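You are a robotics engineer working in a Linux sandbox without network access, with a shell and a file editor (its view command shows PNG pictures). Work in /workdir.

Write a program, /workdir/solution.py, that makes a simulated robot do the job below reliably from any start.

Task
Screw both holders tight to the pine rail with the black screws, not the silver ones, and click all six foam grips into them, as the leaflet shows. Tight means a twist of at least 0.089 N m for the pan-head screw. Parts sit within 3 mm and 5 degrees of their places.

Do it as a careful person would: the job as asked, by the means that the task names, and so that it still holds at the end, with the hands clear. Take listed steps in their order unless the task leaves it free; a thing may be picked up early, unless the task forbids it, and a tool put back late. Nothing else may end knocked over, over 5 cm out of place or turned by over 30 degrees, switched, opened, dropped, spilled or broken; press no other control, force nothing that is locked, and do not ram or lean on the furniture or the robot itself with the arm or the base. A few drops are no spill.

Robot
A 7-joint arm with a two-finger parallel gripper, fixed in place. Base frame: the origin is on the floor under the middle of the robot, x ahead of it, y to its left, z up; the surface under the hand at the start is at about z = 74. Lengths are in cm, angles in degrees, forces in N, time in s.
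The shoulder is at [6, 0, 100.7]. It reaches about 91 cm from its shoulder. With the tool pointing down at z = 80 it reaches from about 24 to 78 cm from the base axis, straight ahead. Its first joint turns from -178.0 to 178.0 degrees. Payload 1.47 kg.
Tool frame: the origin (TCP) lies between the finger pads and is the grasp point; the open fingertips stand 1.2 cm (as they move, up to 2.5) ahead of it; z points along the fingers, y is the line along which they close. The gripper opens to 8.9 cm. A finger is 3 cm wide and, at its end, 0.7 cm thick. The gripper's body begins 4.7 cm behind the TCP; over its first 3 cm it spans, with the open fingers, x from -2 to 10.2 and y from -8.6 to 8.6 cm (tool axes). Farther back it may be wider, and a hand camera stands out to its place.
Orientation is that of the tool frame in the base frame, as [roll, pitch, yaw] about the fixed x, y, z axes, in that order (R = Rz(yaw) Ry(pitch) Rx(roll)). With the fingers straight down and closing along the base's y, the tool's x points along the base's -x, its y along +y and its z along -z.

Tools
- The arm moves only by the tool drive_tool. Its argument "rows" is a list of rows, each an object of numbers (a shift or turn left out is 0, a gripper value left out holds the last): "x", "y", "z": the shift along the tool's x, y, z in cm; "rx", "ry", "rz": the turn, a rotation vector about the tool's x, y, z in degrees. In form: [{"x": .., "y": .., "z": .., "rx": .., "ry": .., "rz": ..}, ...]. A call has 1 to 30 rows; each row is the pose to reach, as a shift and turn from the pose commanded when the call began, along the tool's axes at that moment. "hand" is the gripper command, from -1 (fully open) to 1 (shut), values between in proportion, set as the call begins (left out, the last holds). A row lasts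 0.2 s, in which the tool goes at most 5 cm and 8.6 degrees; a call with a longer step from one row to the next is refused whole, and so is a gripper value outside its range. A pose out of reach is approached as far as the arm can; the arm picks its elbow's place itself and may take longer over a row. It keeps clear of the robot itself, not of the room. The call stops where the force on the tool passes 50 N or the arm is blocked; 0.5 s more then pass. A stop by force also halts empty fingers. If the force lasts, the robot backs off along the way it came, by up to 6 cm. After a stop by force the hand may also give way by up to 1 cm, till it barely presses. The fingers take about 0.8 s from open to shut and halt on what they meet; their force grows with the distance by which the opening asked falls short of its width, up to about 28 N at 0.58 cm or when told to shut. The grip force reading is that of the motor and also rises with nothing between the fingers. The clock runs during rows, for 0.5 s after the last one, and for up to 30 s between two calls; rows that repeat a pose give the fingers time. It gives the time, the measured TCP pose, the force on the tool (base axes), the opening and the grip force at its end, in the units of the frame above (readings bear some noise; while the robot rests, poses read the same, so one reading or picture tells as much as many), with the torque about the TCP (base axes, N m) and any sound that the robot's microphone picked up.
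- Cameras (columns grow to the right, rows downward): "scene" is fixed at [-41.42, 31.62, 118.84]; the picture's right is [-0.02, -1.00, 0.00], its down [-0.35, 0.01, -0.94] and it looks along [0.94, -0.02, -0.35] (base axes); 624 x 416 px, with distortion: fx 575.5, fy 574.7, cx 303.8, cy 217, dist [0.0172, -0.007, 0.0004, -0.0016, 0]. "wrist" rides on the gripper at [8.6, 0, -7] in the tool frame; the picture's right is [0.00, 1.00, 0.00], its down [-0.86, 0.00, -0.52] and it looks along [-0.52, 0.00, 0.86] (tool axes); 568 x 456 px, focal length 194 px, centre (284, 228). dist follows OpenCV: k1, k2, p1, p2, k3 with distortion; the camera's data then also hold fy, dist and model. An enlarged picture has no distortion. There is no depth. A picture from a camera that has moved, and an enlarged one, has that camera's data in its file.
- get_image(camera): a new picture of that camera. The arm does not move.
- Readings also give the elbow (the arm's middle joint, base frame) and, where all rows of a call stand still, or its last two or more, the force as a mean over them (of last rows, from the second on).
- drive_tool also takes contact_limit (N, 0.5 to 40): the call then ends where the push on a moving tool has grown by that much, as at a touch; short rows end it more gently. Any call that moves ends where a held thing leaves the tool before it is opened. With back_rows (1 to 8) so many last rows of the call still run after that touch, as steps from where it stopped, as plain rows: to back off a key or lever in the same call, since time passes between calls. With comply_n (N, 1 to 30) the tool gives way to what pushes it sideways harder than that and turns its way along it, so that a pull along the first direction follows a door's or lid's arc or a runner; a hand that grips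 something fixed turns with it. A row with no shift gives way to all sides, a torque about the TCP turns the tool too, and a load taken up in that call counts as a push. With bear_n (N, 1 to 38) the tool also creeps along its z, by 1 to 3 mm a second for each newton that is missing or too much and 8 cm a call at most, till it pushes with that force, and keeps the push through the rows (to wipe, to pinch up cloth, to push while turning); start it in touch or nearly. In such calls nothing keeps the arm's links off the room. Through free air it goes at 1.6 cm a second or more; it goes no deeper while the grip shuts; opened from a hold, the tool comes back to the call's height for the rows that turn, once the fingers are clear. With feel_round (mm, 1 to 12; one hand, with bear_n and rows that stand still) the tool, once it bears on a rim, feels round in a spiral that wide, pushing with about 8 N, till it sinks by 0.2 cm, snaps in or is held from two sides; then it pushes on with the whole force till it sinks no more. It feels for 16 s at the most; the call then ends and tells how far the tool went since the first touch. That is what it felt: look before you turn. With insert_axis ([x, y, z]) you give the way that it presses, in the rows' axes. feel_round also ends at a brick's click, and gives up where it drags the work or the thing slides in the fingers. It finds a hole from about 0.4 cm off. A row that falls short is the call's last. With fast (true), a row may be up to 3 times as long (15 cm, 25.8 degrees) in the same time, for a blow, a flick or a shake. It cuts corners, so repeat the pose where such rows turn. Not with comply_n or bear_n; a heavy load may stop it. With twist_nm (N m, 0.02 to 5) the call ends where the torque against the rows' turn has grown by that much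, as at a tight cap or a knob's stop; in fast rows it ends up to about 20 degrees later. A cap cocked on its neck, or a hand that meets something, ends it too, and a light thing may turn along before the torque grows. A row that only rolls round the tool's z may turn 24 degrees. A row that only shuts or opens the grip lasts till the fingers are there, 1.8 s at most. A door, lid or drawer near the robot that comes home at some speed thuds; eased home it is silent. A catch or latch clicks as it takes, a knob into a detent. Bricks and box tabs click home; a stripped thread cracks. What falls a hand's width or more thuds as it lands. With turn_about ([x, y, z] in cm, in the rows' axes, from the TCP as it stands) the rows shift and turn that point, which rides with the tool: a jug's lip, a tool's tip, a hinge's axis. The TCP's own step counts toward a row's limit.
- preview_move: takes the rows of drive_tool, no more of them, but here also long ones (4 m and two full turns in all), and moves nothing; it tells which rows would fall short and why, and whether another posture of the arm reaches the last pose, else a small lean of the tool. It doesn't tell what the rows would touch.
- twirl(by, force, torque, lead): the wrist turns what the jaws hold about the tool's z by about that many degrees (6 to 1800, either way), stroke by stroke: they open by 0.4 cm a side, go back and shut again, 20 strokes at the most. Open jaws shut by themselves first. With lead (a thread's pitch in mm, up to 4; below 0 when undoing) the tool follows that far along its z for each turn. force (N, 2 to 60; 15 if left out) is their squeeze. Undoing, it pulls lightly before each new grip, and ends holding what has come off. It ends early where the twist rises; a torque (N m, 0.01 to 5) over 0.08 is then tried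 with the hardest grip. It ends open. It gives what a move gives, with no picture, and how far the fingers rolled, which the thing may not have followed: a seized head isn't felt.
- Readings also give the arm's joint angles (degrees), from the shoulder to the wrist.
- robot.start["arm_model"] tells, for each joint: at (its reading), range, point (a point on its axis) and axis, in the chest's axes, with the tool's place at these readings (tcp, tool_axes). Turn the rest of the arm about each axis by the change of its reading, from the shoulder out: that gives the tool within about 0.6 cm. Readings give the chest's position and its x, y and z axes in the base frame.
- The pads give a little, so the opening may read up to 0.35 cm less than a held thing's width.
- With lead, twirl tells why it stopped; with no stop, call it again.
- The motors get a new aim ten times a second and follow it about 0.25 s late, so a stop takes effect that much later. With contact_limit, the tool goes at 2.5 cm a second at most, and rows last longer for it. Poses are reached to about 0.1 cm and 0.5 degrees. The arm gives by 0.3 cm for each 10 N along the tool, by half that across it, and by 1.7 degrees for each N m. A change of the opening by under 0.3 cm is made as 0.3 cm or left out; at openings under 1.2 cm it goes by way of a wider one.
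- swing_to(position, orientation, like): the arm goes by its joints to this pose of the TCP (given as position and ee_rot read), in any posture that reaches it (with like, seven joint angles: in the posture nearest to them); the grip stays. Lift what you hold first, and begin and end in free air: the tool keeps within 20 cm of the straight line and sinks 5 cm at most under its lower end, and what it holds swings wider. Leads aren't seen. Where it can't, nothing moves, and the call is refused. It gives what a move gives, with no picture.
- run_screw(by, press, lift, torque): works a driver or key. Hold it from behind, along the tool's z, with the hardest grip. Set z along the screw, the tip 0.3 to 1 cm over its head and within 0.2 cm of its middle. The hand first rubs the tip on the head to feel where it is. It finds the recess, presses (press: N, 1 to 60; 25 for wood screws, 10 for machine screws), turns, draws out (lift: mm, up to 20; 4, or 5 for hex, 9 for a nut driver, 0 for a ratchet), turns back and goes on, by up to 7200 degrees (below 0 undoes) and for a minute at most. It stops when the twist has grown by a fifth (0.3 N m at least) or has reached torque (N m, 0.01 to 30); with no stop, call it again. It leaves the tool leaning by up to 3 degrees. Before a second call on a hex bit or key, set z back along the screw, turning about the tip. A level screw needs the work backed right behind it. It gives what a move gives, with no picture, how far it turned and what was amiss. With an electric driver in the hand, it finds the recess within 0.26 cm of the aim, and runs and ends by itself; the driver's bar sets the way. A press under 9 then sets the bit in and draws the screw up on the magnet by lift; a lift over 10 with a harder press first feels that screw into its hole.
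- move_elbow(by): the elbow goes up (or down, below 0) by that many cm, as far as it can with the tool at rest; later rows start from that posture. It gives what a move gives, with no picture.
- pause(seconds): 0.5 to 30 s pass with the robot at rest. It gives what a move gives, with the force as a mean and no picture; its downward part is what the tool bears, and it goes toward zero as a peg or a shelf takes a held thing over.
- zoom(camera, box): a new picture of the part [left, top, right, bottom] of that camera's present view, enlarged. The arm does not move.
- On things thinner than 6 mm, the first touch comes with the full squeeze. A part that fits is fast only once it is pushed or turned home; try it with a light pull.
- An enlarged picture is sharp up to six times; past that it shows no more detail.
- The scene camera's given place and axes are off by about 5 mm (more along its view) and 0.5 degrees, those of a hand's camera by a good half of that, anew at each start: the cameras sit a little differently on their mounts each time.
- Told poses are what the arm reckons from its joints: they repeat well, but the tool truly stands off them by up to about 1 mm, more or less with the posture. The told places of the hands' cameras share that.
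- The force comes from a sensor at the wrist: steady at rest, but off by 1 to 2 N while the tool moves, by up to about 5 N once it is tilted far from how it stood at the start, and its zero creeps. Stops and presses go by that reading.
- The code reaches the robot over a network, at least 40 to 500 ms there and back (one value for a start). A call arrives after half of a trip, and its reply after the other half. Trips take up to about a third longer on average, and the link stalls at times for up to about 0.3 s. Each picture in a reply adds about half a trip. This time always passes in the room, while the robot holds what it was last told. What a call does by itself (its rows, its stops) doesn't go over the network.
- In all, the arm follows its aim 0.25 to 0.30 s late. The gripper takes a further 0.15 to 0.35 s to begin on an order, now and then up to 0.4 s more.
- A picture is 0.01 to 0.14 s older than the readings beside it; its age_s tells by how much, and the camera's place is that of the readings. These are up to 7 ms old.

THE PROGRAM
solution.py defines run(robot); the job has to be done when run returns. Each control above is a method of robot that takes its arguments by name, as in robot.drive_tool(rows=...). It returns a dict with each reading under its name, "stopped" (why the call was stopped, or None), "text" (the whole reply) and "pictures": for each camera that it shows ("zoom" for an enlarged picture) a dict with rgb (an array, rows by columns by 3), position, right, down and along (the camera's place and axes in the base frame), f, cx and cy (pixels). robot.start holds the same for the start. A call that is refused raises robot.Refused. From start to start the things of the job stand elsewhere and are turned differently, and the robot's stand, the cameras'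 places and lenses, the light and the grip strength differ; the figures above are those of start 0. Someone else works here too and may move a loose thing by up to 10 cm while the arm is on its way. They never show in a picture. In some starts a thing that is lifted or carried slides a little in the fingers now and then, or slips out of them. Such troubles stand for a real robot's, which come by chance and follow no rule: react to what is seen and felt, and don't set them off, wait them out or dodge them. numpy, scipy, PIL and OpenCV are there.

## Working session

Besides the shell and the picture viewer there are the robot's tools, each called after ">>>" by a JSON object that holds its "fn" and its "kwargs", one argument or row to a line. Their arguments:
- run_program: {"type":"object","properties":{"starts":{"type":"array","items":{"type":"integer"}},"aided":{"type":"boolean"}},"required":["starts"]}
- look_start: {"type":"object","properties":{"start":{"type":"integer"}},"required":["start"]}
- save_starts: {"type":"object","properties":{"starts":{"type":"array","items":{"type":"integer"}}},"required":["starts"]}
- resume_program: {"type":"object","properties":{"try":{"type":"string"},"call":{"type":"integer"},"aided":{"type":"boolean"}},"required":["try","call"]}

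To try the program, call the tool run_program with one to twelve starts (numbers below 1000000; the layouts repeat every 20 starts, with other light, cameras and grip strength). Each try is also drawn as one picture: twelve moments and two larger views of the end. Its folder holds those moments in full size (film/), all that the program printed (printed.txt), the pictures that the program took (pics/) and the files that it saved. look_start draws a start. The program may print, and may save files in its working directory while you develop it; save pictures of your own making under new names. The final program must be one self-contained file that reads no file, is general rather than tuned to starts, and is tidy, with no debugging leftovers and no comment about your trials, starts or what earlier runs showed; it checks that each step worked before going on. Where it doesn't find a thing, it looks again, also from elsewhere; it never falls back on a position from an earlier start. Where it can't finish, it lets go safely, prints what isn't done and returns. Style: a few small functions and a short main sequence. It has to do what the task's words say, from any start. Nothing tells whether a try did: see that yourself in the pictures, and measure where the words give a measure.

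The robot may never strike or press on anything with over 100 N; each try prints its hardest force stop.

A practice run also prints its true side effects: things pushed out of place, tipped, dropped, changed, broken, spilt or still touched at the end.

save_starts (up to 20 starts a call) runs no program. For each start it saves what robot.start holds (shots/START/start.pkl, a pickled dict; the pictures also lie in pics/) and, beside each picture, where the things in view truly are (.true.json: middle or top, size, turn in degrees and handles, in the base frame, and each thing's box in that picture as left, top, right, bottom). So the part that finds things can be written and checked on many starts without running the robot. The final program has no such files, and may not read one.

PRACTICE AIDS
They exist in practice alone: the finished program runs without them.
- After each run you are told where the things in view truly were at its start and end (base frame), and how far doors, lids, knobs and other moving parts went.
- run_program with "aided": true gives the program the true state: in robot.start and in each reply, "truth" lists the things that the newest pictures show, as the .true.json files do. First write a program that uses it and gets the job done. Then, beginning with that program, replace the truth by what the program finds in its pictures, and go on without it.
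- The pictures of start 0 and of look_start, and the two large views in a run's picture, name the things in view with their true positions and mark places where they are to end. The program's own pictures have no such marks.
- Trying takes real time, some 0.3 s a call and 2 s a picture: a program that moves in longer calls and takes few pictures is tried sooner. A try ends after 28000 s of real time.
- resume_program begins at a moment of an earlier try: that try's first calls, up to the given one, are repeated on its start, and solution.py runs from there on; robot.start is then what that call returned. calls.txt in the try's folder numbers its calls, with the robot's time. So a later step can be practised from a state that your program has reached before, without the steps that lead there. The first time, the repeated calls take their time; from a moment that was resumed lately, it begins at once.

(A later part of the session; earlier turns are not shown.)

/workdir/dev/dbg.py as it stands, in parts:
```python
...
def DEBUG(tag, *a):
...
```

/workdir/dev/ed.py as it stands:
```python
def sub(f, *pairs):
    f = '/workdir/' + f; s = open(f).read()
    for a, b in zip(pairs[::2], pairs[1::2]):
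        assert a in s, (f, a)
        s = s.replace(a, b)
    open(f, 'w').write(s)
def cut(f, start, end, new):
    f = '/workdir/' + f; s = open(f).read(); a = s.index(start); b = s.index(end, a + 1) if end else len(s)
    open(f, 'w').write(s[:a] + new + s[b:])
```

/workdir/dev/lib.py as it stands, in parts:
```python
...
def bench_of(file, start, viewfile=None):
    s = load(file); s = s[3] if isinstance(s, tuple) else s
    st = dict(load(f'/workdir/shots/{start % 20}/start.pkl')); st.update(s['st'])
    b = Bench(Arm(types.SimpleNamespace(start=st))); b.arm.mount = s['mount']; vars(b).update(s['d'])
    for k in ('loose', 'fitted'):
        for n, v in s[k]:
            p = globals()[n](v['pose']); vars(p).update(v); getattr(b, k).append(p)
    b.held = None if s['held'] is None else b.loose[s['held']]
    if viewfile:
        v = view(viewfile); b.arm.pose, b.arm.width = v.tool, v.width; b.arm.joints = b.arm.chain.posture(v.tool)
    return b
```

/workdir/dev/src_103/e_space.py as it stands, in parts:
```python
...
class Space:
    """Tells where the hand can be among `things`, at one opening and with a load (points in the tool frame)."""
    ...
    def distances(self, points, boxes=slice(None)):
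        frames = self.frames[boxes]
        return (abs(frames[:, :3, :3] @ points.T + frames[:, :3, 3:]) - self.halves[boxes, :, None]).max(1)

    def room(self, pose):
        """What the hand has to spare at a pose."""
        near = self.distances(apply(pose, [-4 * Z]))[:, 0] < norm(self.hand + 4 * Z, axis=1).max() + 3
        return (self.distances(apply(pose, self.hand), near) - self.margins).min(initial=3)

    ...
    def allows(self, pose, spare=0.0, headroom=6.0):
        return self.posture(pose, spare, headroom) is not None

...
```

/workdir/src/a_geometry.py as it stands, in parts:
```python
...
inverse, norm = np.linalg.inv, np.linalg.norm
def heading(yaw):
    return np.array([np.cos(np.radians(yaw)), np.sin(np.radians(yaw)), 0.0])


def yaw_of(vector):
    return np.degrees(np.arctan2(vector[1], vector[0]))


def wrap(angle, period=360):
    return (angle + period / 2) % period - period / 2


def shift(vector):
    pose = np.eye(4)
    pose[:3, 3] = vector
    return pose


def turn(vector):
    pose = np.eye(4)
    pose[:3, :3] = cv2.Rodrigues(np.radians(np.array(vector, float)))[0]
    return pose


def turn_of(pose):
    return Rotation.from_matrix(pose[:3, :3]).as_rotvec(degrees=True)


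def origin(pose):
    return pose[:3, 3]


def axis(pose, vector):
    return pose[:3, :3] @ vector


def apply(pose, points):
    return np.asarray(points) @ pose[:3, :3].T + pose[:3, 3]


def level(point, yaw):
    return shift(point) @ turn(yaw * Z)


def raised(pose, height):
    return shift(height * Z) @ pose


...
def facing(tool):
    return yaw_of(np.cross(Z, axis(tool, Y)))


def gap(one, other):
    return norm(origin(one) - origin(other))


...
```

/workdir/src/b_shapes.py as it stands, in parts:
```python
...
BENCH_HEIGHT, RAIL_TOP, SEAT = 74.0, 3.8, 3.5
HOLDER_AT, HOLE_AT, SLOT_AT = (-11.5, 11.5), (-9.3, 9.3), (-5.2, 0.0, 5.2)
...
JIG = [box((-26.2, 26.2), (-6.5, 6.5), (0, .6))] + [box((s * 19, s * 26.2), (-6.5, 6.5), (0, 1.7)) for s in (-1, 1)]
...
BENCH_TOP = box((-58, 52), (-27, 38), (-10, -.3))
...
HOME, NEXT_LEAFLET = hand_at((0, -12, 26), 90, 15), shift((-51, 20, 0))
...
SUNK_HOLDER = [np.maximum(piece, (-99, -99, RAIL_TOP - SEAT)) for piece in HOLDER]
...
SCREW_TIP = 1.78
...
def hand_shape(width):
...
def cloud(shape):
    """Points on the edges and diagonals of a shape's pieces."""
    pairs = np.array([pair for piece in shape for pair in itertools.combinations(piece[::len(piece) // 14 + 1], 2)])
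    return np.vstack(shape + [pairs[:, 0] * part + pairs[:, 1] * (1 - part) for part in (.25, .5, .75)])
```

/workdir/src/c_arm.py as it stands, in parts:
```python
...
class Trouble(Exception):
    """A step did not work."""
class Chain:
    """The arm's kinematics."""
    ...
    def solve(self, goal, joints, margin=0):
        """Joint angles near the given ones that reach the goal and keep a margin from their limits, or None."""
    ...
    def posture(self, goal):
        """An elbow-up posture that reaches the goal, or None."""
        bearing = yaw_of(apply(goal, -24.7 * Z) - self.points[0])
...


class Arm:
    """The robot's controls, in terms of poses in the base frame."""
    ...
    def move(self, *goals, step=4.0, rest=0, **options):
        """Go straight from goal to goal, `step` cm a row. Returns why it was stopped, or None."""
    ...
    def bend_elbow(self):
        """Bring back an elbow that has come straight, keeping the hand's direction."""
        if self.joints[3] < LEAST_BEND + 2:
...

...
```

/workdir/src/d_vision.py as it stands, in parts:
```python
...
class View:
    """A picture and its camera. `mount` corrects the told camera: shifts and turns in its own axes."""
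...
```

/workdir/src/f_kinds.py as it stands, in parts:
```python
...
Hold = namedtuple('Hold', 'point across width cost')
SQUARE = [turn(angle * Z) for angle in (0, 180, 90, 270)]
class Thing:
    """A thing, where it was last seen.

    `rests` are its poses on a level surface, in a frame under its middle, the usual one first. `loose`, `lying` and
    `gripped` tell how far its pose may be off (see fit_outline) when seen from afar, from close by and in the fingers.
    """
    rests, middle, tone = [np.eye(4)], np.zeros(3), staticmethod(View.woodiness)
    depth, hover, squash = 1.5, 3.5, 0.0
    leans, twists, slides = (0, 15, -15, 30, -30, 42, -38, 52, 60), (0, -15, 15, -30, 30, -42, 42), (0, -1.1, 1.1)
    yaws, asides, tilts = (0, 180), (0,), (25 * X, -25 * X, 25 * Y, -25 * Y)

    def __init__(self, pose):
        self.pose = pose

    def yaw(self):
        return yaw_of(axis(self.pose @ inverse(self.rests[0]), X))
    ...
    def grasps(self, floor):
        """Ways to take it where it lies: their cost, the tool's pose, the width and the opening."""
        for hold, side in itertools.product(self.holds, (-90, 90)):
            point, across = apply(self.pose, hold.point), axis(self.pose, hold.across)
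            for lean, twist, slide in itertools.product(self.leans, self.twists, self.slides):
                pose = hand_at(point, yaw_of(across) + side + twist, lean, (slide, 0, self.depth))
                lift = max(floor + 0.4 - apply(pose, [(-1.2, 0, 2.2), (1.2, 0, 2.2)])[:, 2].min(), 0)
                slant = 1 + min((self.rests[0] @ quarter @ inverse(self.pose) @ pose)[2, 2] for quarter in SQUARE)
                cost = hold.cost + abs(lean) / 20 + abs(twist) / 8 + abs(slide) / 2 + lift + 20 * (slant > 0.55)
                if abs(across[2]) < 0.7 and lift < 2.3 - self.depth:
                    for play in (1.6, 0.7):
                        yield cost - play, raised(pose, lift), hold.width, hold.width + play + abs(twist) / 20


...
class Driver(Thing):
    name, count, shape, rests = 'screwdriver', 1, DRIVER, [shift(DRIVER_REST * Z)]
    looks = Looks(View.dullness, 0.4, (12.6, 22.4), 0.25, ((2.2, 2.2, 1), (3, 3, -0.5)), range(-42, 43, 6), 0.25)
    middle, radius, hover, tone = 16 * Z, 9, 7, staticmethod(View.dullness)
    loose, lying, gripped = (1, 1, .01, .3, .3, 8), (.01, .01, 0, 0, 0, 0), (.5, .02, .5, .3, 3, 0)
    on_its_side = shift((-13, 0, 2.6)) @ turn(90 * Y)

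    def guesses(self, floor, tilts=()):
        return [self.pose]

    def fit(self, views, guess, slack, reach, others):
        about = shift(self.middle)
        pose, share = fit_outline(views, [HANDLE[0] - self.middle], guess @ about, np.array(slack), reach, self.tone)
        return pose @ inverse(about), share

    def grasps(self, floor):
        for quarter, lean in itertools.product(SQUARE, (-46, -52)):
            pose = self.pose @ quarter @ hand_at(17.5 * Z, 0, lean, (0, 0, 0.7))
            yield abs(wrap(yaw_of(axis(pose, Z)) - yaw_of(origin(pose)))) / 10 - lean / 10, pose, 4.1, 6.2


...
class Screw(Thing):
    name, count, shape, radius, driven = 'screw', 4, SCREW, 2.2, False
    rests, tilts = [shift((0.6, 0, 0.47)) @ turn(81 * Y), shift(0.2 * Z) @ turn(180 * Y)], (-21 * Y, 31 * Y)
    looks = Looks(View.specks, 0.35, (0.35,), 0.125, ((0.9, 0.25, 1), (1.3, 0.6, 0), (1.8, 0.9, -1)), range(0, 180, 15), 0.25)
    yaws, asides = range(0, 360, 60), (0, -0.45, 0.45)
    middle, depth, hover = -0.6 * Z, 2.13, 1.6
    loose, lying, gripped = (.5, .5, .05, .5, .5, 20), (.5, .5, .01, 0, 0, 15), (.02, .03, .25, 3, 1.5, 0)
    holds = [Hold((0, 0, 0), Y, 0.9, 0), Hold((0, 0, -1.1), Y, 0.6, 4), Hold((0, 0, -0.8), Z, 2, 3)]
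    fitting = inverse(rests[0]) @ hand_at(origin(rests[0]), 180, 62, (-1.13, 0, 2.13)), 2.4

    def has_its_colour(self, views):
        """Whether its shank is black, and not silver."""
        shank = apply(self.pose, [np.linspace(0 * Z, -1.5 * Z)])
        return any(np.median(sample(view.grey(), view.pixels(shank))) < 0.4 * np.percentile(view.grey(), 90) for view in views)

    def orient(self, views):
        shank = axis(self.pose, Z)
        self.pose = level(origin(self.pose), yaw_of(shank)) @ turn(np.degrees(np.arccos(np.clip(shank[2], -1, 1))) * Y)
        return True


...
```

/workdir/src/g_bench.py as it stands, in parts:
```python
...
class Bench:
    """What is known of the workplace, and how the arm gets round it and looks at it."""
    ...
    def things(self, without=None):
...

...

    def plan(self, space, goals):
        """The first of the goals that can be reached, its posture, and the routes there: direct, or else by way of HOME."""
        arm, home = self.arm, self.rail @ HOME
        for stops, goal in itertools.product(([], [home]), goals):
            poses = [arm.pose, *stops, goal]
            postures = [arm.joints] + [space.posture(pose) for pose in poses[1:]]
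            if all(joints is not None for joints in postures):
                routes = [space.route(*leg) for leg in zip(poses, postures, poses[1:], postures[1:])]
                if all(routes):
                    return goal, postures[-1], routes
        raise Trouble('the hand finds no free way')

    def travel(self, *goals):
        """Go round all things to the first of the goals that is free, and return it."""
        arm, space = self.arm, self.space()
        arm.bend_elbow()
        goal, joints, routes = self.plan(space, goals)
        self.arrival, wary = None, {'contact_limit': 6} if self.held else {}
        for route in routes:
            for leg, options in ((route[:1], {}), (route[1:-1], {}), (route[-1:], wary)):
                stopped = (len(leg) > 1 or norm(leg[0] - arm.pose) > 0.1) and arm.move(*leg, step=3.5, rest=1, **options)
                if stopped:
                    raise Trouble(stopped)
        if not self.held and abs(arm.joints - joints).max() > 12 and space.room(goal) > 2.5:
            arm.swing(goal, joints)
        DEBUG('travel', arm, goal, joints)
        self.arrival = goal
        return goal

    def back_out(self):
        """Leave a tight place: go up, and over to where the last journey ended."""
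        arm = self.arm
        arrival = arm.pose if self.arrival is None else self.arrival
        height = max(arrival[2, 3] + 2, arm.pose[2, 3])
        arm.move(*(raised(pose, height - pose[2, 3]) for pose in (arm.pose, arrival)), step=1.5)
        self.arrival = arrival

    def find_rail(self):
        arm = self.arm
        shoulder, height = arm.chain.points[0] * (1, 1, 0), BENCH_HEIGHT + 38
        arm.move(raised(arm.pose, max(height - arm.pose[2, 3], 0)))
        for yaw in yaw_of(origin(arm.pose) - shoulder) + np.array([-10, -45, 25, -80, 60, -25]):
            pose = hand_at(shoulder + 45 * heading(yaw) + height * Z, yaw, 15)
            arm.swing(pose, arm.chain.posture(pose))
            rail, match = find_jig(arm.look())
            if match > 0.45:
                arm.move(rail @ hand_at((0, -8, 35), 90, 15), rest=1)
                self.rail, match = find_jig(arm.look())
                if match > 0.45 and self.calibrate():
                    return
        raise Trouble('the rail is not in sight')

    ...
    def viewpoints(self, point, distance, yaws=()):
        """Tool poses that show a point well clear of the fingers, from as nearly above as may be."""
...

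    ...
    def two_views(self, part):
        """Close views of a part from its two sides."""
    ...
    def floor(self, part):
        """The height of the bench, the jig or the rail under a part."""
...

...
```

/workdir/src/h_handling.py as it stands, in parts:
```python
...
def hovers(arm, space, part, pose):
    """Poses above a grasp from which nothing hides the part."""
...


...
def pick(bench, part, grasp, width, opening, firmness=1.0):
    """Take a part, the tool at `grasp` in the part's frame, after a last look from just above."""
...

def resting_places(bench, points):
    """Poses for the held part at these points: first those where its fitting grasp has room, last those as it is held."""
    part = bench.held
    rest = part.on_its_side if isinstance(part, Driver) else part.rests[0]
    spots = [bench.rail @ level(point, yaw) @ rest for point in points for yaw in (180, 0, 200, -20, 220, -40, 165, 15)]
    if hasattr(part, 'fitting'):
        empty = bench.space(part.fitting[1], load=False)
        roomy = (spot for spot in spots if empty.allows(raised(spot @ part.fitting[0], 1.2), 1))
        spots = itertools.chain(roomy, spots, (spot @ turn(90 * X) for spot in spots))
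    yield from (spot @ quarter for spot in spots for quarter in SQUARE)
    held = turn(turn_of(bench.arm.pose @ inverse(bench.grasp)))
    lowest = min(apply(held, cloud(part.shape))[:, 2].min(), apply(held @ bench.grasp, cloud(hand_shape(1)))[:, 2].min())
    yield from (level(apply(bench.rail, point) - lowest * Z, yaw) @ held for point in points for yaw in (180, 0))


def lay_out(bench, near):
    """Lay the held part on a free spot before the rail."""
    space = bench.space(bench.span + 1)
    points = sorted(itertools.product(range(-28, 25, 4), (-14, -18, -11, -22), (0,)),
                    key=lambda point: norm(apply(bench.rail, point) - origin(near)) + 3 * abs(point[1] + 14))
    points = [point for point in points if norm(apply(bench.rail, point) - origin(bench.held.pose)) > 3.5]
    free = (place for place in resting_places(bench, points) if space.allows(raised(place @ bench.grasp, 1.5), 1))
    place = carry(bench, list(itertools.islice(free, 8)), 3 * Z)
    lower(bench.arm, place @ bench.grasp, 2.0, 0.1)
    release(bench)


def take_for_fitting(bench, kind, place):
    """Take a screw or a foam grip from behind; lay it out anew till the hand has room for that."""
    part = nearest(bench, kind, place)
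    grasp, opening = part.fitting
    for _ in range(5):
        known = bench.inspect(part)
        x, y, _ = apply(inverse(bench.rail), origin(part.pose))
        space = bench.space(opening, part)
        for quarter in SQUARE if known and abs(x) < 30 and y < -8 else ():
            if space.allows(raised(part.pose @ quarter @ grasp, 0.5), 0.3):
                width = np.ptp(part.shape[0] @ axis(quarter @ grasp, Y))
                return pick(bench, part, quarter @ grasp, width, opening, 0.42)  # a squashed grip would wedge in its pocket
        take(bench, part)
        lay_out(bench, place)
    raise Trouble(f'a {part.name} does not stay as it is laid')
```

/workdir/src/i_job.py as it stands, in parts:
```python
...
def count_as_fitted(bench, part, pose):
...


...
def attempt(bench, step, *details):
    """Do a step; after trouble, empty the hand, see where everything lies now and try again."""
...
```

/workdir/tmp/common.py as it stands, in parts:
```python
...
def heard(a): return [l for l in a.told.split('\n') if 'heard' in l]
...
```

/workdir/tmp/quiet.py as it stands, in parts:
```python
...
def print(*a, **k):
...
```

```bash
cd /workdir && cp -r src dev/src_110 && cat > tmp/e.py <<'EOF'
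exec(open('/workdir/dev/ed.py').read())
sub('src/h_handling.py', "opening, 0.42)", "opening, 0.58)")
sub('src/f_kinds.py', """    rests, tilts = [shift((0.6, 0, 0.47)) @ turn(81 * Y), shift(0.2 * Z) @ turn(180 * Y)], (-21 * Y, 31 * Y)
""", """    rests = [shift((0.6, 0, 0.47)) @ turn(81 * Y), shift(0.2 * Z) @ turn(180 * Y), shift(SCREW_TIP * Z)]
""", """    yaws, asides = range(0, 360, 60), (0, -0.45, 0.45)
""", """    yaws, asides, tilts = range(0, 360, 60), (0, -0.45, 0.45), (-21 * Y, 31 * Y)
""")
EOF
python tmp/e.py
cat > dev/fuzz.py <<'EOF'
# planning fuzz without vision: fuzz.py first last [kind]
exec(open('/workdir/dev/lib.py').read())
import traceback, io
def latest(s):
    runs=[r for r in sorted(glob.glob('/workdir/runs/[01]*_start*')) if int(r.split('start')[-1])%20==s and glob.glob(r+'/stage[6-9][0-9].pkl')]
    return sorted(glob.glob(runs[-1]+'/stage[6-9][0-9].pkl'))[0]
def follow(s, poses, hand=None, **o):
    for p in poses:
        q = s.chain.posture(p)
        if q is None or abs(q[6] - s.joints[6]) > 150: q = s.chain.solve(p, s.joints)
        if q is None:
            q = s.wide.solve(p, s.joints)
            if q is None: s.notes.append("SHORT " + sys._getframe(2).f_code.co_name); return None
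        s.pose, s.joints = p, q
    if hand is not None: s.width = (1 - hand) * 8.87 / 2
    s.squeeze = 20
def swing(s, g, q):
    q = s.chain.solve(g, q)
    if q is not None: s.pose, s.joints = g, q
Arm.follow, Arm.swing, Arm.look = follow, swing, lambda s, *a: 1
Bench.fit = lambda s, *a: 1
def settle(b, p):
    up = axis(inverse(p.pose), Z); mid = apply(p.pose, p.middle)
    if isinstance(p, Screw):
        r = p.rests[1] if up[2] < -.8 else p.rests[2] if up[2] > .98 else p.rests[0]
        pose = turn(yaw_of(axis(p.pose, Z)) * Z) @ r
    else:
        k = abs(up).argmax(); a = axis(p.pose, np.eye(3)[k] * np.sign(up[k])); c = np.cross(a, Z)
        pose = turn(c / (norm(c) + 1e-9) * np.degrees(np.arcsin(min(norm(c), 1)))) @ p.pose
    p.pose = shift(mid - apply(pose, p.middle)) @ pose
    p.pose = raised(p.pose, b.floor(p) - apply(p.pose, cloud(p.shape))[:, 2].min())
def inspect(s, p): settle(s, p); s.two_views(p); return abs(abs(p.pose[2, :3] @ p.rests[0][2, :3]) - 1) < .1 if NEW else abs(p.pose[2, 2] - p.rests[0][2, 2]) < .1
NEW = 0
Bench.inspect = inspect
def check_grip(b): b.arm.width = b.span
def single_out(*a): pass
def slide_outline(*a): return np.zeros(3), 1
def press(arm, free, sound, force, depth, give): arm.move(raised(arm.pose, -1 if sound == 'click' else 0)); arm.heard[sound] += 1; arm.torque = arm.torque + Z
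def ease(b, h, *a): b.arm.move(raised(b.arm.pose, h - (b.arm.pose @ inverse(b.grasp))[2, 3]))
def lower(arm, goal, *a): arm.move(goal); return 0
def look_over(b): b.travel(*b.viewpoints(apply(b.rail, (36, 12, 0)), 41))
def nearest(b, kind, place): return b.target
_take = take
def take(b, p): b.takes += 1; return _take(b, p)
def setup(seed, kinds):
    rng = np.random.default_rng(seed); s = seed % 20
    b = bench_of(latest(s), s); a = b.arm; a.notes = []; a.wide = Chain(a.robot.start); a.wide.limits[0, 3] = 25; b.takes = 0
    b.snaps, b.efforts, b.mistakes = {}, {}, []
    a.pose = b.rail @ HOME; a.joints = a.chain.posture(a.pose)
    kind = kinds[rng.integers(len(kinds))]
    of = lambda k: [p for p in b.loose if type(p) is k]
    if kind is not Holder:
        for p, x in zip(of(Holder), HOLDER_AT): p.shape = SUNK_HOLDER; count_as_fitted(b, p, b.rail @ shift((x, 0, SEAT)))
    if kind is Foam:
        for p in of(Screw): b.loose.remove(p)
    p = b.target = of(kind)[rng.integers(len(of(kind)))]
    o = origin(inverse(b.rail) @ p.pose); n = int(rng.integers(2)); k = rng.integers(len(p.rests))
    for _ in range(500):
        ends = [o, np.array([rng.uniform(-25, 22), -14, 0]), np.array([HOLDER_AT[n], 0, 0])]; i = rng.integers(2)
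        pt = ends[i] + (ends[i + 1] - ends[i]) * rng.choice([0, rng.uniform()]) + rng.uniform(0, 10) * heading(rng.uniform(0, 360))
        p.pose = b.rail @ level(pt, rng.uniform(0, 360)) @ p.rests[k] @ turn(180 * X * (kind is Foam and rng.integers(2))); settle(b, p)
        pts = apply(p.pose, cloud(p.shape)); loc = apply(inverse(b.rail), pts)
        if Space(a.chain, b.things(p) + [(JIG, b.rail)], 1).distances(pts).min() > -.01 and (loc.min(0) > (-56, -25, -9)).all() and (loc.max(0) < (50, 20, 99)).all() and norm(origin(p.pose)[:2]) < 86 and apply(inverse(b.leaflet), pts)[:, 2].min() > 0: break
    step = {Holder: (seat_holder, n), Screw: (start_screw, n, HOLE_AT[rng.integers(2)]), Foam: (fit_foam, n, SLOT_AT[rng.integers(3)])}[kind]
    return b, step, f'{seed} {kind.__name__} rest{k} at {origin(inverse(b.rail) @ p.pose).round()} r {norm(origin(p.pose)[:2]):.0f}'
def fuzz(seed, kinds):
    b, step, text = setup(seed, kinds); where = []
    _i = Trouble.__init__
    def init(s, *a): where.append('/'.join(f.name for f in traceback.extract_stack()[-5:-1] if f.name not in ('plan', 'travel', 'attempt', 'fuzz'))); Exception.__init__(s, *a)
    Trouble.__init__ = init; t = time.process_time()
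    with contextlib.redirect_stdout(io.StringIO()): ok = attempt(b, *step)
    if where or b.takes > 2 or b.arm.notes: print('ok  ' if ok else 'FAIL', text, 'takes', b.takes, 'cpu', round(time.process_time() - t), dict(Counter(where)), set(b.arm.notes) or '', flush=True)
if __name__ == '__main__':
    for seed in range(int(sys.argv[1]), int(sys.argv[2])) if ',' not in sys.argv[1] else map(int, sys.argv[1].strip(',').split(',')): fuzz(seed, [Holder, Foam, Foam, Screw, Screw])
EOF
time python dev/fuzz.py 0 20 2>&1 | cut -c1-260 | head -40
```

```text
Traceback (most recent call last):
  File "/workdir/src/i_job.py", line 405, in attempt
    step(bench, *details)
    ~~~~^^^^^^^^^^^^^^^^^
  File "/workdir/src/i_job.py", line 344, in fit_foam
    drop_foam(bench, number, x)
    ~~~~~~~~~^^^^^^^^^^^^^^^^^^
  File "/workdir/src/i_job.py", line 311, in drop_foam
    take_for_fitting(bench, Foam, entry)
    ~~~~~~~~~~~~~~~~^^^^^^^^^^^^^^^^^^^^
  File "/workdir/src/h_handling.py", line 162, in take_for_fitting
    lay_out(bench, place)
    ~~~~~~~^^^^^^^^^^^^^^
  File "/workdir/src/h_handling.py", line 144, in lay_out
    place = carry(bench, list(itertools.islice(free, 8)), 3 * Z)
  File "/workdir/src/h_handling.py", line 102, in carry
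    goal = bench.travel(*goals)
  File "/workdir/src/g_bench.py", line 42, in travel
    goal, joints, routes = self.plan(space, goals)
                           ~~~~~~~~~^^^^^^^^^^^^^^
  File "/workdir/src/g_bench.py", line 36, in plan
    raise Trouble('the hand finds no free way')
Trouble: the hand finds no free way

During handling of the above exception, another exception occurred:

Traceback (most recent call last):
  File "/workdir/dev/fuzz.py", line 74, in <module>
    for seed in range(int(sys.argv[1]), int(sys.argv[2])) if ',' not in sys.argv[1] else map(int, sys.argv[1].strip(',').split(',')): fuzz(seed, [Holder, Foam, Foam, Screw, Screw])
                                                                                                                                      ~~~~^^^^^^^^^^^^^^^^^^^^^^^^^^^^^^^^^^^^^^^^^^
  File "/workdir/dev/fuzz.py", line 71, in fuzz
    with contextlib.redirect_stdout(io.StringIO()): ok = attempt(b, *step)
                                                         ~~~~~~~^^^^^^^^^^
  File "/workdir/src/i_job.py", line 407, in attempt
    except (Trouble, bench.arm.robot.Refused) as trouble:
                     ^^^^^^^^^^^^^^^^^^^^^^^
AttributeError: 'types.SimpleNamespace' object has no attribute 'Refused'
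real	0m2.760s
user	0m2.865s
sys	0m0.036s
```

```bash
cd /workdir && sed -i 's/types.SimpleNamespace(start=st)/types.SimpleNamespace(start=st, Refused=KeyboardInterrupt)/' dev/lib.py && cat > dev/fz.sh <<'EOF'
#!/bin/bash
# fz.sh first last
cd /workdir; export OMP_NUM_THREADS=1 OPENBLAS_NUM_THREADS=1; m=$((($1+$2)/2))
python dev/fuzz.py $1 $m > tmp/fz1.txt 2>&1 & python dev/fuzz.py $m $2 > tmp/fz2.txt 2>&1; wait
cat tmp/fz1.txt tmp/fz2.txt > tmp/fz.txt; echo "fail $(grep -c ^FAIL tmp/fz.txt) trouble $(grep -c "^ok.*{'" tmp/fz.txt) other $(grep -vc "^ok\|^FAIL" tmp/fz.txt)"
EOF
chmod +x dev/fz.sh; time dev/fz.sh 0 100; cut -c1-230 tmp/fz.txt | grep -v "{} *$" | head -50
```

```text
Still running in the background as job /tmp/bash_jobs.1000/0fc9c6adb131 (pid 12095).
```

```bash
cd /workdir && cat tmp/fz1.txt tmp/fz2.txt | cut -c1-230 | head -60
```

```text
FAIL 1 Foam rest2 at [ -7. -13.   2.] r 49 takes 1 cpu 16 {'lay_out/carry': 12} 
FAIL 4 Screw rest1 at [ 22. -18.   0.] r 49 takes 45 cpu 74 {'start_screw/take_for_fitting': 8, 'take/pick': 4} 
FAIL 5 Screw rest2 at [ -4. -12.   2.] r 47 takes 60 cpu 96 {'start_screw/take_for_fitting': 12} 
ok   7 Screw rest2 at [ 20. -14.   2.] r 64 takes 35 cpu 70 {'start_screw/take_for_fitting': 7} 
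FAIL 8 Screw rest2 at [-19. -12.   2.] r 47 takes 60 cpu 139 {'start_screw/take_for_fitting': 12} 
FAIL 12 Screw rest2 at [ 39. -20.   2.] r 63 takes 60 cpu 114 {'start_screw/take_for_fitting': 12} 
FAIL 50 Screw rest2 at [11. -8.  2.] r 57 takes 1 cpu 1 {'lay_out/carry': 12} 
FAIL 52 Screw rest1 at [-8. -8.  0.] r 54 takes 32 cpu 42 {'start_screw/take_for_fitting': 4, 'take/pick': 8} 
FAIL 53 Screw rest2 at [ -4. -19.   2.] r 44 takes 50 cpu 95 {'start_screw/take_for_fitting': 9, 'lay_out/carry': 3} 
FAIL 58 Foam rest2 at [-14. -13.   2.] r 49 takes 1 cpu 15 {'lay_out/carry': 12} 
FAIL 59 Screw rest2 at [-18. -14.   2.] r 43 takes 60 cpu 108 {'start_screw/take_for_fitting': 12} 
FAIL 61 Foam rest2 at [19. -8.  2.] r 62 takes 2 cpu 4 {'lay_out/carry': 12} 
FAIL 62 Foam rest2 at [-48. -20.   2.] r 52 takes 1 cpu 1 {'lay_out/carry': 12} 
FAIL 63 Foam rest2 at [-11. -10.   2.] r 53 takes 1 cpu 1 {'lay_out/carry': 12} 
FAIL 65 Holder rest1 at [ -7. -14.   2.] r 45 takes 60 cpu 41 {'<module>/seat_holder': 12} 
FAIL 66 Screw rest2 at [-10.  -2.   6.] r 55 takes 60 cpu 125 {'start_screw/take_for_fitting': 12} 
FAIL 68 Foam rest2 at [-26. -17.   2.] r 44 takes 1 cpu 3 {'lay_out/carry': 12} 
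ok   69 Holder rest1 at [ -1. -16.   2.] r 46 takes 3 cpu 2 {} 
FAIL 70 Screw rest2 at [ 3. -8.  2.] r 53 takes 60 cpu 124 {'start_screw/take_for_fitting': 12} 
```

```bash
cd /workdir && kill -- -$(cat /tmp/bash_jobs.1000/0fc9c6adb131/pid); cat > tmp/e.py <<'EOF'
exec(open('/workdir/dev/ed.py').read())
sub('src/f_kinds.py', """                slant = 1 + min((self.rests[0] @ quarter @ inverse(self.pose) @ pose)[2, 2] for quarter in SQUARE)
                cost = hold.cost + abs(lean) / 20 + abs(twist) / 8 + abs(slide) / 2 + lift + 20 * (slant > 0.55)
""", """                cost = hold.cost + abs(lean) / 20 + abs(twist) / 8 + abs(slide) / 2 + lift
""",
"""    `rests` are its poses on a level surface, in a frame under its middle, the usual one first. `loose`, `lying` and
    `gripped` tell how far its pose may be off (see fit_outline) when seen from afar, from close by and in the fingers.
    \"\"\"
    rests, middle, tone = [np.eye(4)], np.zeros(3), staticmethod(View.woodiness)
""", """    `rests` are its poses on a level surface, in a frame under its middle, the usual one first; `spins` leave it the same.
    `loose`, `lying` and `gripped` tell how far its pose may be off (see fit_outline) when it is seen from afar, from
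    close by and in the fingers.
    \"\"\"
    rests, spins, middle, tone = [np.eye(4)], SQUARE[:2], np.zeros(3), staticmethod(View.woodiness)
""",
"    on_its_side = shift((-13, 0, 2.6)) @ turn(90 * Y)", "    spins, on_its_side = SQUARE, shift((-13, 0, 2.6)) @ turn(90 * Y)",
"    middle, depth, hover = -0.6 * Z, 2.13, 1.6", "    spins, middle, depth, hover = SQUARE, -0.6 * Z, 2.13, 1.6",
"""        for quarter, lean in itertools.product(SQUARE, (-46, -52)):
            pose = self.pose @ quarter @ hand_at""", """        for spin, lean in itertools.product(self.spins, (-46, -52)):
            pose = self.pose @ spin @ hand_at""")
cut('src/h_handling.py', 'def take(', 'def check_grip', '''def ways_down(bench, part, grasp):
    """Poses, at or just over its usual rest, in which a part held at `grasp` leaves the hand clear of the bench top."""
    space = Space(bench.arm.chain, [([BENCH_TOP], np.eye(4))], 4)
    rests = [getattr(part, 'on_its_side', part.rests[0]) @ spin for spin in part.spins]
    return [raised(rest, max(-space.room(rest @ grasp), 0)) for rest in rests if space.room(rest @ grasp) > -1.2]


def take(bench, part):
    """Take a part in the plainest way that has room, keeps it in sight and, if may be, lets it be laid down as usual."""
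    arm, spaces = bench.arm, {}

    def cost(way):
        return way[0] + abs(wrap(facing(way[1]) - yaw_of(origin(way[1]) - arm.chain.points[0]))) / 150

    ways = sorted(part.grasps(bench.floor(part)), key=cost)
    for spare, anyhow, (_, pose, width, opening) in itertools.product((0, -0.2, -0.5), (False, True), ways):
        space = spaces[opening] = spaces.get(opening) or bench.space(opening, part)
        grasp = inverse(part.pose) @ pose
        if space.allows(pose, spare, 8) and (anyhow or ways_down(bench, part, grasp)):
            if bench.plan(bench.space(opening), hovers(arm, space, part, pose)):
                DEBUG('take', part.name, _, spare, anyhow, width, opening, axis(inverse(bench.rail) @ pose, Z))
                return pick(bench, part, grasp, width, opening)
    raise Trouble(f'there is no room to take a {part.name}')


''')
cut('src/h_handling.py', 'def resting_places(', 'def lay_out', '''def resting_places(bench, points):
    """Poses for the held part at these points, first those where its fitting grasp has room; at worst it stays as it is."""
    part = bench.held
    spots = [bench.rail @ level(point, yaw) for point in points for yaw in (180, 0, 200, -20, 220, -40, 165, 15, 270, 90)]
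    if hasattr(part, 'fitting'):
        empty, hand = bench.space(part.fitting[1], load=False), raised(part.rests[0] @ part.fitting[0], 1.2)
        spots = itertools.chain((spot for spot in spots if empty.allows(spot @ hand, 1)), spots)
    held = turn(turn_of(bench.arm.pose @ inverse(bench.grasp)))
    lowest = min(apply(held, cloud(part.shape))[:, 2].min(), apply(held @ bench.grasp, cloud(hand_shape(1)))[:, 2].min())
    rests = ways_down(bench, part, bench.grasp) or [raised(held, -lowest)]
    return (spot @ rest for spot in spots for rest in rests)


''')
sub('src/h_handling.py', """        for quarter in SQUARE if known and abs(x) < 30 and y < -8 else ():
            if space.allows(raised(part.pose @ quarter @ grasp, 0.5), 0.3):
                width = np.ptp(part.shape[0] @ axis(quarter @ grasp, Y))
                return pick(bench, part, quarter @ grasp, width, opening, 0.58)  # a squashed grip would wedge in its pocket
""", """        for spin in part.spins if known and abs(x) < 30 and y < -8 else ():
            if space.allows(raised(part.pose @ spin @ grasp, 0.5), 0.3):
                return pick(bench, part, spin @ grasp, part.holds[0].width, opening, 0.58)  # squashed foam would wedge
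""")
cut('src/g_bench.py', '    def plan(', '    def find_rail', '''    def plan(self, space, goals):
        """The first of the goals that can be reached, its posture, and the routes there: direct, or else by way of HOME."""
        arm, home = self.arm, self.rail @ HOME
        for stops, first, goal in itertools.product(([], [home]), (arm.joints, arm.chain.posture(arm.pose)), goals):
            poses = [arm.pose, *stops, goal]
            postures = [first] + [space.posture(pose) for pose in poses[1:]]
            if all(joints is not None for joints in postures):
                routes = [space.route(*leg) for leg in zip(poses, postures, poses[1:], postures[1:])]
                if all(routes):
                    return goal, postures[-1], routes
        return None

    def travel(self, *goals):
        """Go round all things to the first of the goals that is free, and return it."""
        arm, space = self.arm, self.space()
        arm.bend_elbow()
        plan = self.plan(space, goals)
        if not plan:
            raise Trouble('the hand finds no free way')
        goal, joints, routes = plan
        self.arrival, wary = None, {'contact_limit': 6} if self.held else {}
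        for route in routes:
            for leg, options in ((route[:1], {}), (route[1:-1], {}), (route[-1:], wary)):
                stopped = (len(leg) > 1 or norm(leg[0] - arm.pose) > 0.1) and arm.move(*leg, step=3.5, rest=1, **options)
                if stopped:
                    raise Trouble(stopped)
        if not self.held and abs(arm.joints - joints).max() > 12 and space.room(goal) > 2.5:
            arm.swing(goal, joints)
        DEBUG('travel', arm, goal, joints)
        self.arrival = goal
        return goal

    def back_out(self):
        """Leave a tight place: go up, and over to where the last journey ended; each time a little higher."""
        arm = self.arm
        arrival = arm.pose if self.arrival is None else self.arrival
        self.arrival = raised(arrival, max(2, arm.pose[2, 3] - arrival[2, 3]))
        arm.move(raised(arm.pose, self.arrival[2, 3] - arm.pose[2, 3]), self.arrival, step=1.5)

''')
sub('dev/fuzz.py', "ok = attempt(b, *step)", "ok = attempt(b, *step) if not LIMIT else short_attempt(b, *step)", "def fuzz(", '''LIMIT = 4
def short_attempt(b, step, *d):
    global range
    import builtins
    range = lambda *a: builtins.range(LIMIT) if a == (12,) else builtins.range(*a)
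    return attempt(b, step, *d)
def fuzz(''')
EOF
python tmp/e.py; time timeout 550 dev/fz.sh 0 100; cat tmp/fz[12].txt | cut -c1-230 | head -50
```

```text
fail 1 trouble 1 other 0
ok   23 Holder rest1 at [ -5. -12.   2.] r 50 takes 3 cpu 1 {} 
FAIL 65 Holder rest1 at [ -7. -14.   2.] r 45 takes 1 cpu 2 {'seat_holder/lay_out/carry': 1, 'empty_hand/lay_out/carry': 3} 
ok   74 Holder rest1 at [-21. -19.   2.] r 38 takes 2 cpu 2 {'seat_holder/lay_out/carry': 1} 
ok   77 Holder rest1 at [-11. -12.   2.] r 45 takes 3 cpu 1 {} 
ok   85 Screw rest1 at [-2. -6.  1.] r 53 takes 3 cpu 3 {} 
real	0m43.410s
user	1m21.642s
sys	0m0.323s
```

```bash
cd /workdir && time timeout 570 dev/fz.sh 100 900; cat tmp/fz[12].txt | grep -v "takes 3 cpu [0-9] {} *$" | cut -c1-200 | head -70
```

```text
fail 10 trouble 2 other 0
ok   245 Screw rest1 at [-17. -12.   0.] r 45 takes 6 cpu 9 {'short_attempt/start_screw/take_for_fitting': 1} 
FAIL 261 Foam rest1 at [-30.   2.   1.] r 67 takes 1 cpu 5 {'take_for_fitting/lay_out/carry': 1, 'empty_hand/lay_out/carry': 3} 
ok   294 Holder rest1 at [-20. -13.   2.] r 44 takes 2 cpu 2 {'seat_holder/lay_out/carry': 1} 
FAIL 328 Foam rest1 at [-13.  -8.   1.] r 49 takes 1 cpu 3 {'take_for_fitting/lay_out/carry': 1, 'empty_hand/lay_out/carry': 3} 
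FAIL 348 Foam rest1 at [-17.  -9.   1.] r 49 takes 1 cpu 2 {'take_for_fitting/lay_out/carry': 1, 'empty_hand/lay_out/carry': 3} 
FAIL 401 Foam rest1 at [-3. -8.  1.] r 55 takes 1 cpu 3 {'take_for_fitting/lay_out/carry': 1, 'empty_hand/lay_out/carry': 3} 
FAIL 473 Foam rest1 at [-33.   3.   1.] r 69 takes 1 cpu 2 {'take_for_fitting/lay_out/carry': 1, 'empty_hand/lay_out/carry': 3} 
FAIL 495 Holder rest1 at [-22. -13.   2.] r 49 takes 1 cpu 1 {'seat_holder/lay_out/carry': 1, 'empty_hand/lay_out/carry': 3} 
FAIL 511 Screw rest1 at [ 6. -3.  4.] r 68 takes 4 cpu 3 {'start_screw/take_for_fitting/take/take': 4} 
FAIL 554 Screw rest1 at [-0. -5.  1.] r 56 takes 4 cpu 3 {'start_screw/take_for_fitting/take/take': 4} 
FAIL 602 Holder rest1 at [ -1. -19.   2.] r 40 takes 1 cpu 3 {'seat_holder/lay_out/carry': 1, 'empty_hand/lay_out/carry': 3} 
FAIL 653 Holder rest1 at [-30. -14.   2.] r 51 takes 1 cpu 2 {'seat_holder/lay_out/carry': 1, 'empty_hand/lay_out/carry': 3} 
ok   864 Screw rest1 at [  2. -12.   0.] r 46 takes 4 cpu 7 {} 
real	6m52.983s
user	13m29.900s
sys	0m1.602s
```

```bash
cd /workdir && cat > tmp/p.py <<'EOF'
exec(open('/workdir/dev/fuzz.py').read().split("if __name__")[0])
import builtins
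def P(*a): builtins.print(*a, file=sys.stderr)
def show(b, p): r = inverse(b.rail) @ p; q = b.arm.chain.posture(p); return f'{origin(r).round()} face {facing(r):.0f} lean {np.degrees(np.arcsin(p[2,0])):.0f} q {None if q is None else q.round()}'
_plan = Bench.plan
def plan(b, space, goals):
    r = _plan(b, space, goals)
    if not r and not b.said:
        b.said = 1; P('  from', show(b, b.arm.pose), b.arm.joints.round(), len(goals))
        for g in goals[:3]: P('    to', show(b, g), round(space.room(g), 1), space.posture(g) is not None)
    return r
Bench.plan = plan; Bench.said = 0
def DEBUG(t, *a):
    if t == 'take': P('  take', *a)
LIMIT = 1
for seed in map(int, sys.argv[1].split(',')): fuzz(seed, [Holder, Foam, Foam, Screw, Screw])
EOF
python tmp/p.py 65,74,245,261,328,401,495,511,554,602,653 2>&1 | cut -c1-200
```

```text
  take holder 4.15 0 False 2.9 4.5 [-0.1  -0.24 -0.97]
  from [ -2. -10.   5.] face 68 lean -15 q [ 30.  20.   0. 120.   2.  55.   6.] [ 30.  20.   0. 120.   2.  55.   6.] 0
FAIL 65 Holder rest1 at [ -7. -14.   2.] r 45 takes 1 cpu 1 {'seat_holder/lay_out/carry': 1} 
  take holder 4.15 0 False 2.9 4.5 [ 0.02 -0.26 -0.97]
  from [-18. -14.   5.] face 94 lean -15 q [ 46.  13.  -0. 131.  -1.  51.  -2.] [ 46.  13.  -0. 131.  -1.  51.  -2.] 0
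FAIL 74 Holder rest1 at [-21. -19.   2.] r 38 takes 1 cpu 1 {'seat_holder/lay_out/carry': 1} 
  take screw 2.9499999999999997 0 True 0.6 2.2 [ 0.  0. -1.]
  take screw 2.4 0 True 0.6 2.2 [ 0.  0. -1.]
  take screw 2.4 0 True 0.6 2.2 [ 0. -0. -1.]
  take screw 2.4 0 True 0.6 2.2 [ 0. -0. -1.]
  take screw 2.4 0 True 0.6 2.2 [ 0. -0. -1.]
FAIL 245 Screw rest1 at [-17. -12.   0.] r 45 takes 5 cpu 8 {'short_attempt/start_screw/take_for_fitting': 1} 
  take foam grip 6.456217782649103 0 False 4.2 7.300000000000001 [ 0.49  0.11 -0.87]
  from [-32.   2.   5.] face -168 lean -30 q [ 80.  54.  -7.  67. -25.  70. -61.] [ 80.  54.  -7.  67. -25.  70. -61.] 0
FAIL 261 Foam rest1 at [-30.   2.   1.] r 67 takes 1 cpu 3 {'take_for_fitting/lay_out/carry': 1} 
  take foam grip 6.456217782649103 0 False 4.2 7.300000000000001 [-0.29  0.41 -0.87]
  from [-12.  -9.   5.] face -55 lean -30 q [ 16.   6.  -8. 147.  95.  14.  62.] [ 16.   6.  -8. 147.  95.  14.  62.] 0
FAIL 328 Foam rest1 at [-13.  -8.   1.] r 49 takes 1 cpu 2 {'take_for_fitting/lay_out/carry': 1} 
  take foam grip 6.456217782649103 0 False 4.2 7.300000000000001 [-0.2   0.46 -0.87]
  from [-2. -9.  5.] face -66 lean -30 q [ 24.  16.  17. 136.  77.  10.  75.] [ 24.  16.  17. 136.  77.  10.  75.] 0
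FAIL 401 Foam rest1 at [-3. -8.  1.] r 55 takes 1 cpu 1 {'take_for_fitting/lay_out/carry': 1} 
  take holder 4.15 0 False 2.9 4.5 [-0.02 -0.26 -0.97]
  from [-19.  -9.   5.] face 85 lean -15 q [ 45.  28.   0. 107.   1.  59.   5.] [ 45.  28.   0. 107.   1.  59.   5.] 0
FAIL 495 Holder rest1 at [-22. -13.   2.] r 49 takes 1 cpu 0 {'seat_holder/lay_out/carry': 1} 
FAIL 511 Screw rest1 at [ 6. -3.  4.] r 68 takes 1 cpu 1 {'start_screw/take_for_fitting/take/take': 1} 
FAIL 554 Screw rest1 at [-0. -5.  1.] r 56 takes 1 cpu 1 {'start_screw/take_for_fitting/take/take': 1} 
  take holder 4.15 0 False 2.9 4.5 [-0.   -0.26 -0.97]
  from [ -4. -14.   5.] face 90 lean -15 q [ 39.  13.  -0. 131.  -2.  51.  -4.] [ 39.  13.  -0. 131.  -2.  51.  -4.] 0
FAIL 602 Holder rest1 at [ -1. -19.   2.] r 40 takes 1 cpu 1 {'seat_holder/lay_out/carry': 1} 
  take holder 4.15 0 False 2.9 4.5 [-0.2  -0.16 -0.97]
  from [-24. -13.   5.] face 39 lean -15 q [ 57.  21.   3. 121.  18.  46.  53.] [ 57.  21.   3. 121.  18.  46.  53.] 0
FAIL 653 Holder rest1 at [-30. -14.   2.] r 51 takes 1 cpu 1 {'seat_holder/lay_out/carry': 1} 
```

```bash
cd /workdir && cat > tmp/e.py <<'EOF'
exec(open('/workdir/dev/ed.py').read())
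sub('src/h_handling.py', """    return [raised(rest, max(-space.room(rest @ grasp), 0)) for rest in rests if space.room(rest @ grasp) > -1.2]
""", """    steep = [rest for rest in rests if (rest @ grasp)[2, 2] + abs((rest @ grasp)[2, 1]) / 2 < -0.45]
    return [raised(rest, max(-space.room(rest @ grasp), 0)) for rest in steep if space.room(rest @ grasp) > -1.2]
""")
cut('src/h_handling.py', 'def resting_places(', 'def lay_out', '''def resting_places(bench, points):
    """Poses for the held part at these points: first those where its fitting grasp has room, last those as it is held."""
    part = bench.held
    spots = [bench.rail @ level(point, yaw) for point in points for yaw in (180, 0, 200, -20, 220, -40, 165, 15, 270, 90)]
    rests = ways_down(bench, part, bench.grasp)
    if rests and hasattr(part, 'fitting'):
        empty, hand = bench.space(part.fitting[1], load=False), raised(part.rests[0] @ part.fitting[0], 1.2)
        yield from (spot @ rest for spot in spots if empty.allows(spot @ hand, 1) for rest in rests)
    yield from (spot @ rest for spot in spots for rest in rests)
    held = turn(turn_of(bench.arm.pose @ inverse(bench.grasp)))
    lowest = min(apply(held, cloud(part.shape))[:, 2].min(), apply(held @ bench.grasp, cloud(hand_shape(1)))[:, 2].min())
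    yield from (spot @ raised(held, -lowest) for spot in spots)


''')
sub('src/f_kinds.py', "    holds = [Hold((0, 0, 0), Y, 0.9, 0), Hold((0, 0, -1.1), Y, 0.6, 4), Hold((0, 0, -0.8), Z, 2, 3)]",
"    holds = [Hold(0 * Z, Y, 0.9, 0), Hold(-1.1 * Z, Y, 0.6, 4), Hold(-1.1 * Z, X, 0.6, 4), Hold(-0.8 * Z, Z, 2, 3)]")
EOF
python tmp/e.py; python tmp/p.py 65,74,245,261,328,348,401,473,495,602,653,864 2>&1 | cut -c1-200
```

```text
  take holder 3.4 0 True 2.9 4.5 [ 0. -0. -1.]
  take holder 4.9 0 False 2.9 4.5 [ 0.5   0.07 -0.87]
  take holder -1.6 0 False 3.4 5.0 [ 0. -0. -1.]
ok   65 Holder rest1 at [ -7. -14.   2.] r 45 takes 3 cpu 1 {} 
  take holder 3.4 0 True 2.9 4.5 [ 0.  0. -1.]
  take holder 5.523158105464816 0 False 2.9 4.5 [ 0.24  0.62 -0.74]
  take holder -1.6 0 False 3.4 5.0 [ 0. -0. -1.]
ok   74 Holder rest1 at [-21. -19.   2.] r 38 takes 3 cpu 2 {} 
  take screw 2.9499999999999997 0 True 0.6 2.2 [ 0.  0. -1.]
  take screw 4.300000000000001 0 False 0.6 2.2 [-0.61 -0.08 -0.79]
  take foam grip -1.6 0 True 2.6 4.2 [ 0. -0. -1.]
  take foam grip 1.606217782649105 0 False 4.2 5.800000000000001 [-0.23  0.44 -0.87]
  take foam grip -0.028568117861854647 0 True 2.6 4.2 [ 0.11  0.23 -0.97]
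  take foam grip 1.606217782649105 0 False 4.2 5.800000000000001 [ 0.21  0.45 -0.87]
  take foam grip -0.30000000000000004 0 True 2.6 4.2 [-0.14  0.22 -0.97]
  take foam grip 1.606217782649105 0 False 4.2 5.800000000000001 [-0.27  0.42 -0.87]
  take foam grip 1.206217782649102 0 True 2.6 4.2 [ 0.29  0.41 -0.87]
  take foam grip 4.7515759370560176 0 False 4.2 6.550000000000001 [-0.32  0.72 -0.62]
  take foam grip -0.7 0 True 2.6 3.3 [ 0. -0. -1.]
  take foam grip 1.606217782649105 0 False 4.2 5.800000000000001 [-0.2   0.46 -0.87]
  take holder 3.4 0 True 2.9 4.5 [ 0. -0. -1.]
  take holder 4.9 0 False 2.9 4.5 [ 0.32 -0.38 -0.87]
  take holder -1.6 0 False 3.4 5.0 [ 0. -0. -1.]
ok   495 Holder rest1 at [-22. -13.   2.] r 49 takes 3 cpu 2 {} 
  take holder 3.4 0 True 2.9 4.5 [ 0. -0. -1.]
  take holder 4.9 0 False 2.9 4.5 [ 0.04  0.5  -0.87]
  take holder -1.6 0 False 3.4 5.0 [ 0. -0. -1.]
ok   602 Holder rest1 at [ -1. -19.   2.] r 40 takes 3 cpu 1 {} 
  take holder 4.9 0 False 2.9 4.5 [-0.39 -0.31 -0.87]
  take holder -1.6 0 False 3.4 5.0 [ 0. -0. -1.]
  take screw 4.300000000000001 0 False 0.6 2.2 [-0.61 -0.08 -0.79]
```

```bash
cd /workdir && cat > tmp/p2.py <<'EOF'
exec(open('/workdir/tmp/p.py').read().split("LIMIT = 1")[0])
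for s,n,kind,q in ((69,82,Screw,None),(65,227,Holder,[73,-23,-84,166,2,-3,-54])):
  for up in (0, 1.6, 3.6):
    d=f'/workdir/runs/110_start{s}/'
    b=bench_of(d+f'pose{n:04d}.pkl',s,d+f'fit{n:04d}_0.pkl'); a=b.arm; a.notes=[]; a.wide=Chain(a.robot.start); b.takes=0
    p=min((p for p in b.loose if type(p) is kind), key=lambda p: gap(p.pose, a.pose)); take(b,p)
    a.pose=raised(a.pose,up)
    if q: a.joints=np.array(q,float)
    try: lay_out(b,p.pose); print('ok')
    except Trouble as e: print(e)
EOF
python tmp/p2.py 2>&1 | cut -c1-200
```

```text
  take screw 1.5749999999999997 -0.2 False 0.9 3.25 [ 0.02  0.26 -0.97]
  take screw 1.5749999999999997 -0.2 False 0.9 3.25 [ 0.02  0.26 -0.97]
  take screw 1.5749999999999997 -0.2 False 0.9 3.25 [ 0.02  0.26 -0.97]
  take holder 4.9 0 False 2.9 4.5 [ 0.06  0.5  -0.87]
  take holder 4.9 0 False 2.9 4.5 [ 0.06  0.5  -0.87]
  take holder 4.9 0 False 2.9 4.5 [ 0.06  0.5  -0.87]
ok
ok
ok
ok
ok
ok
```

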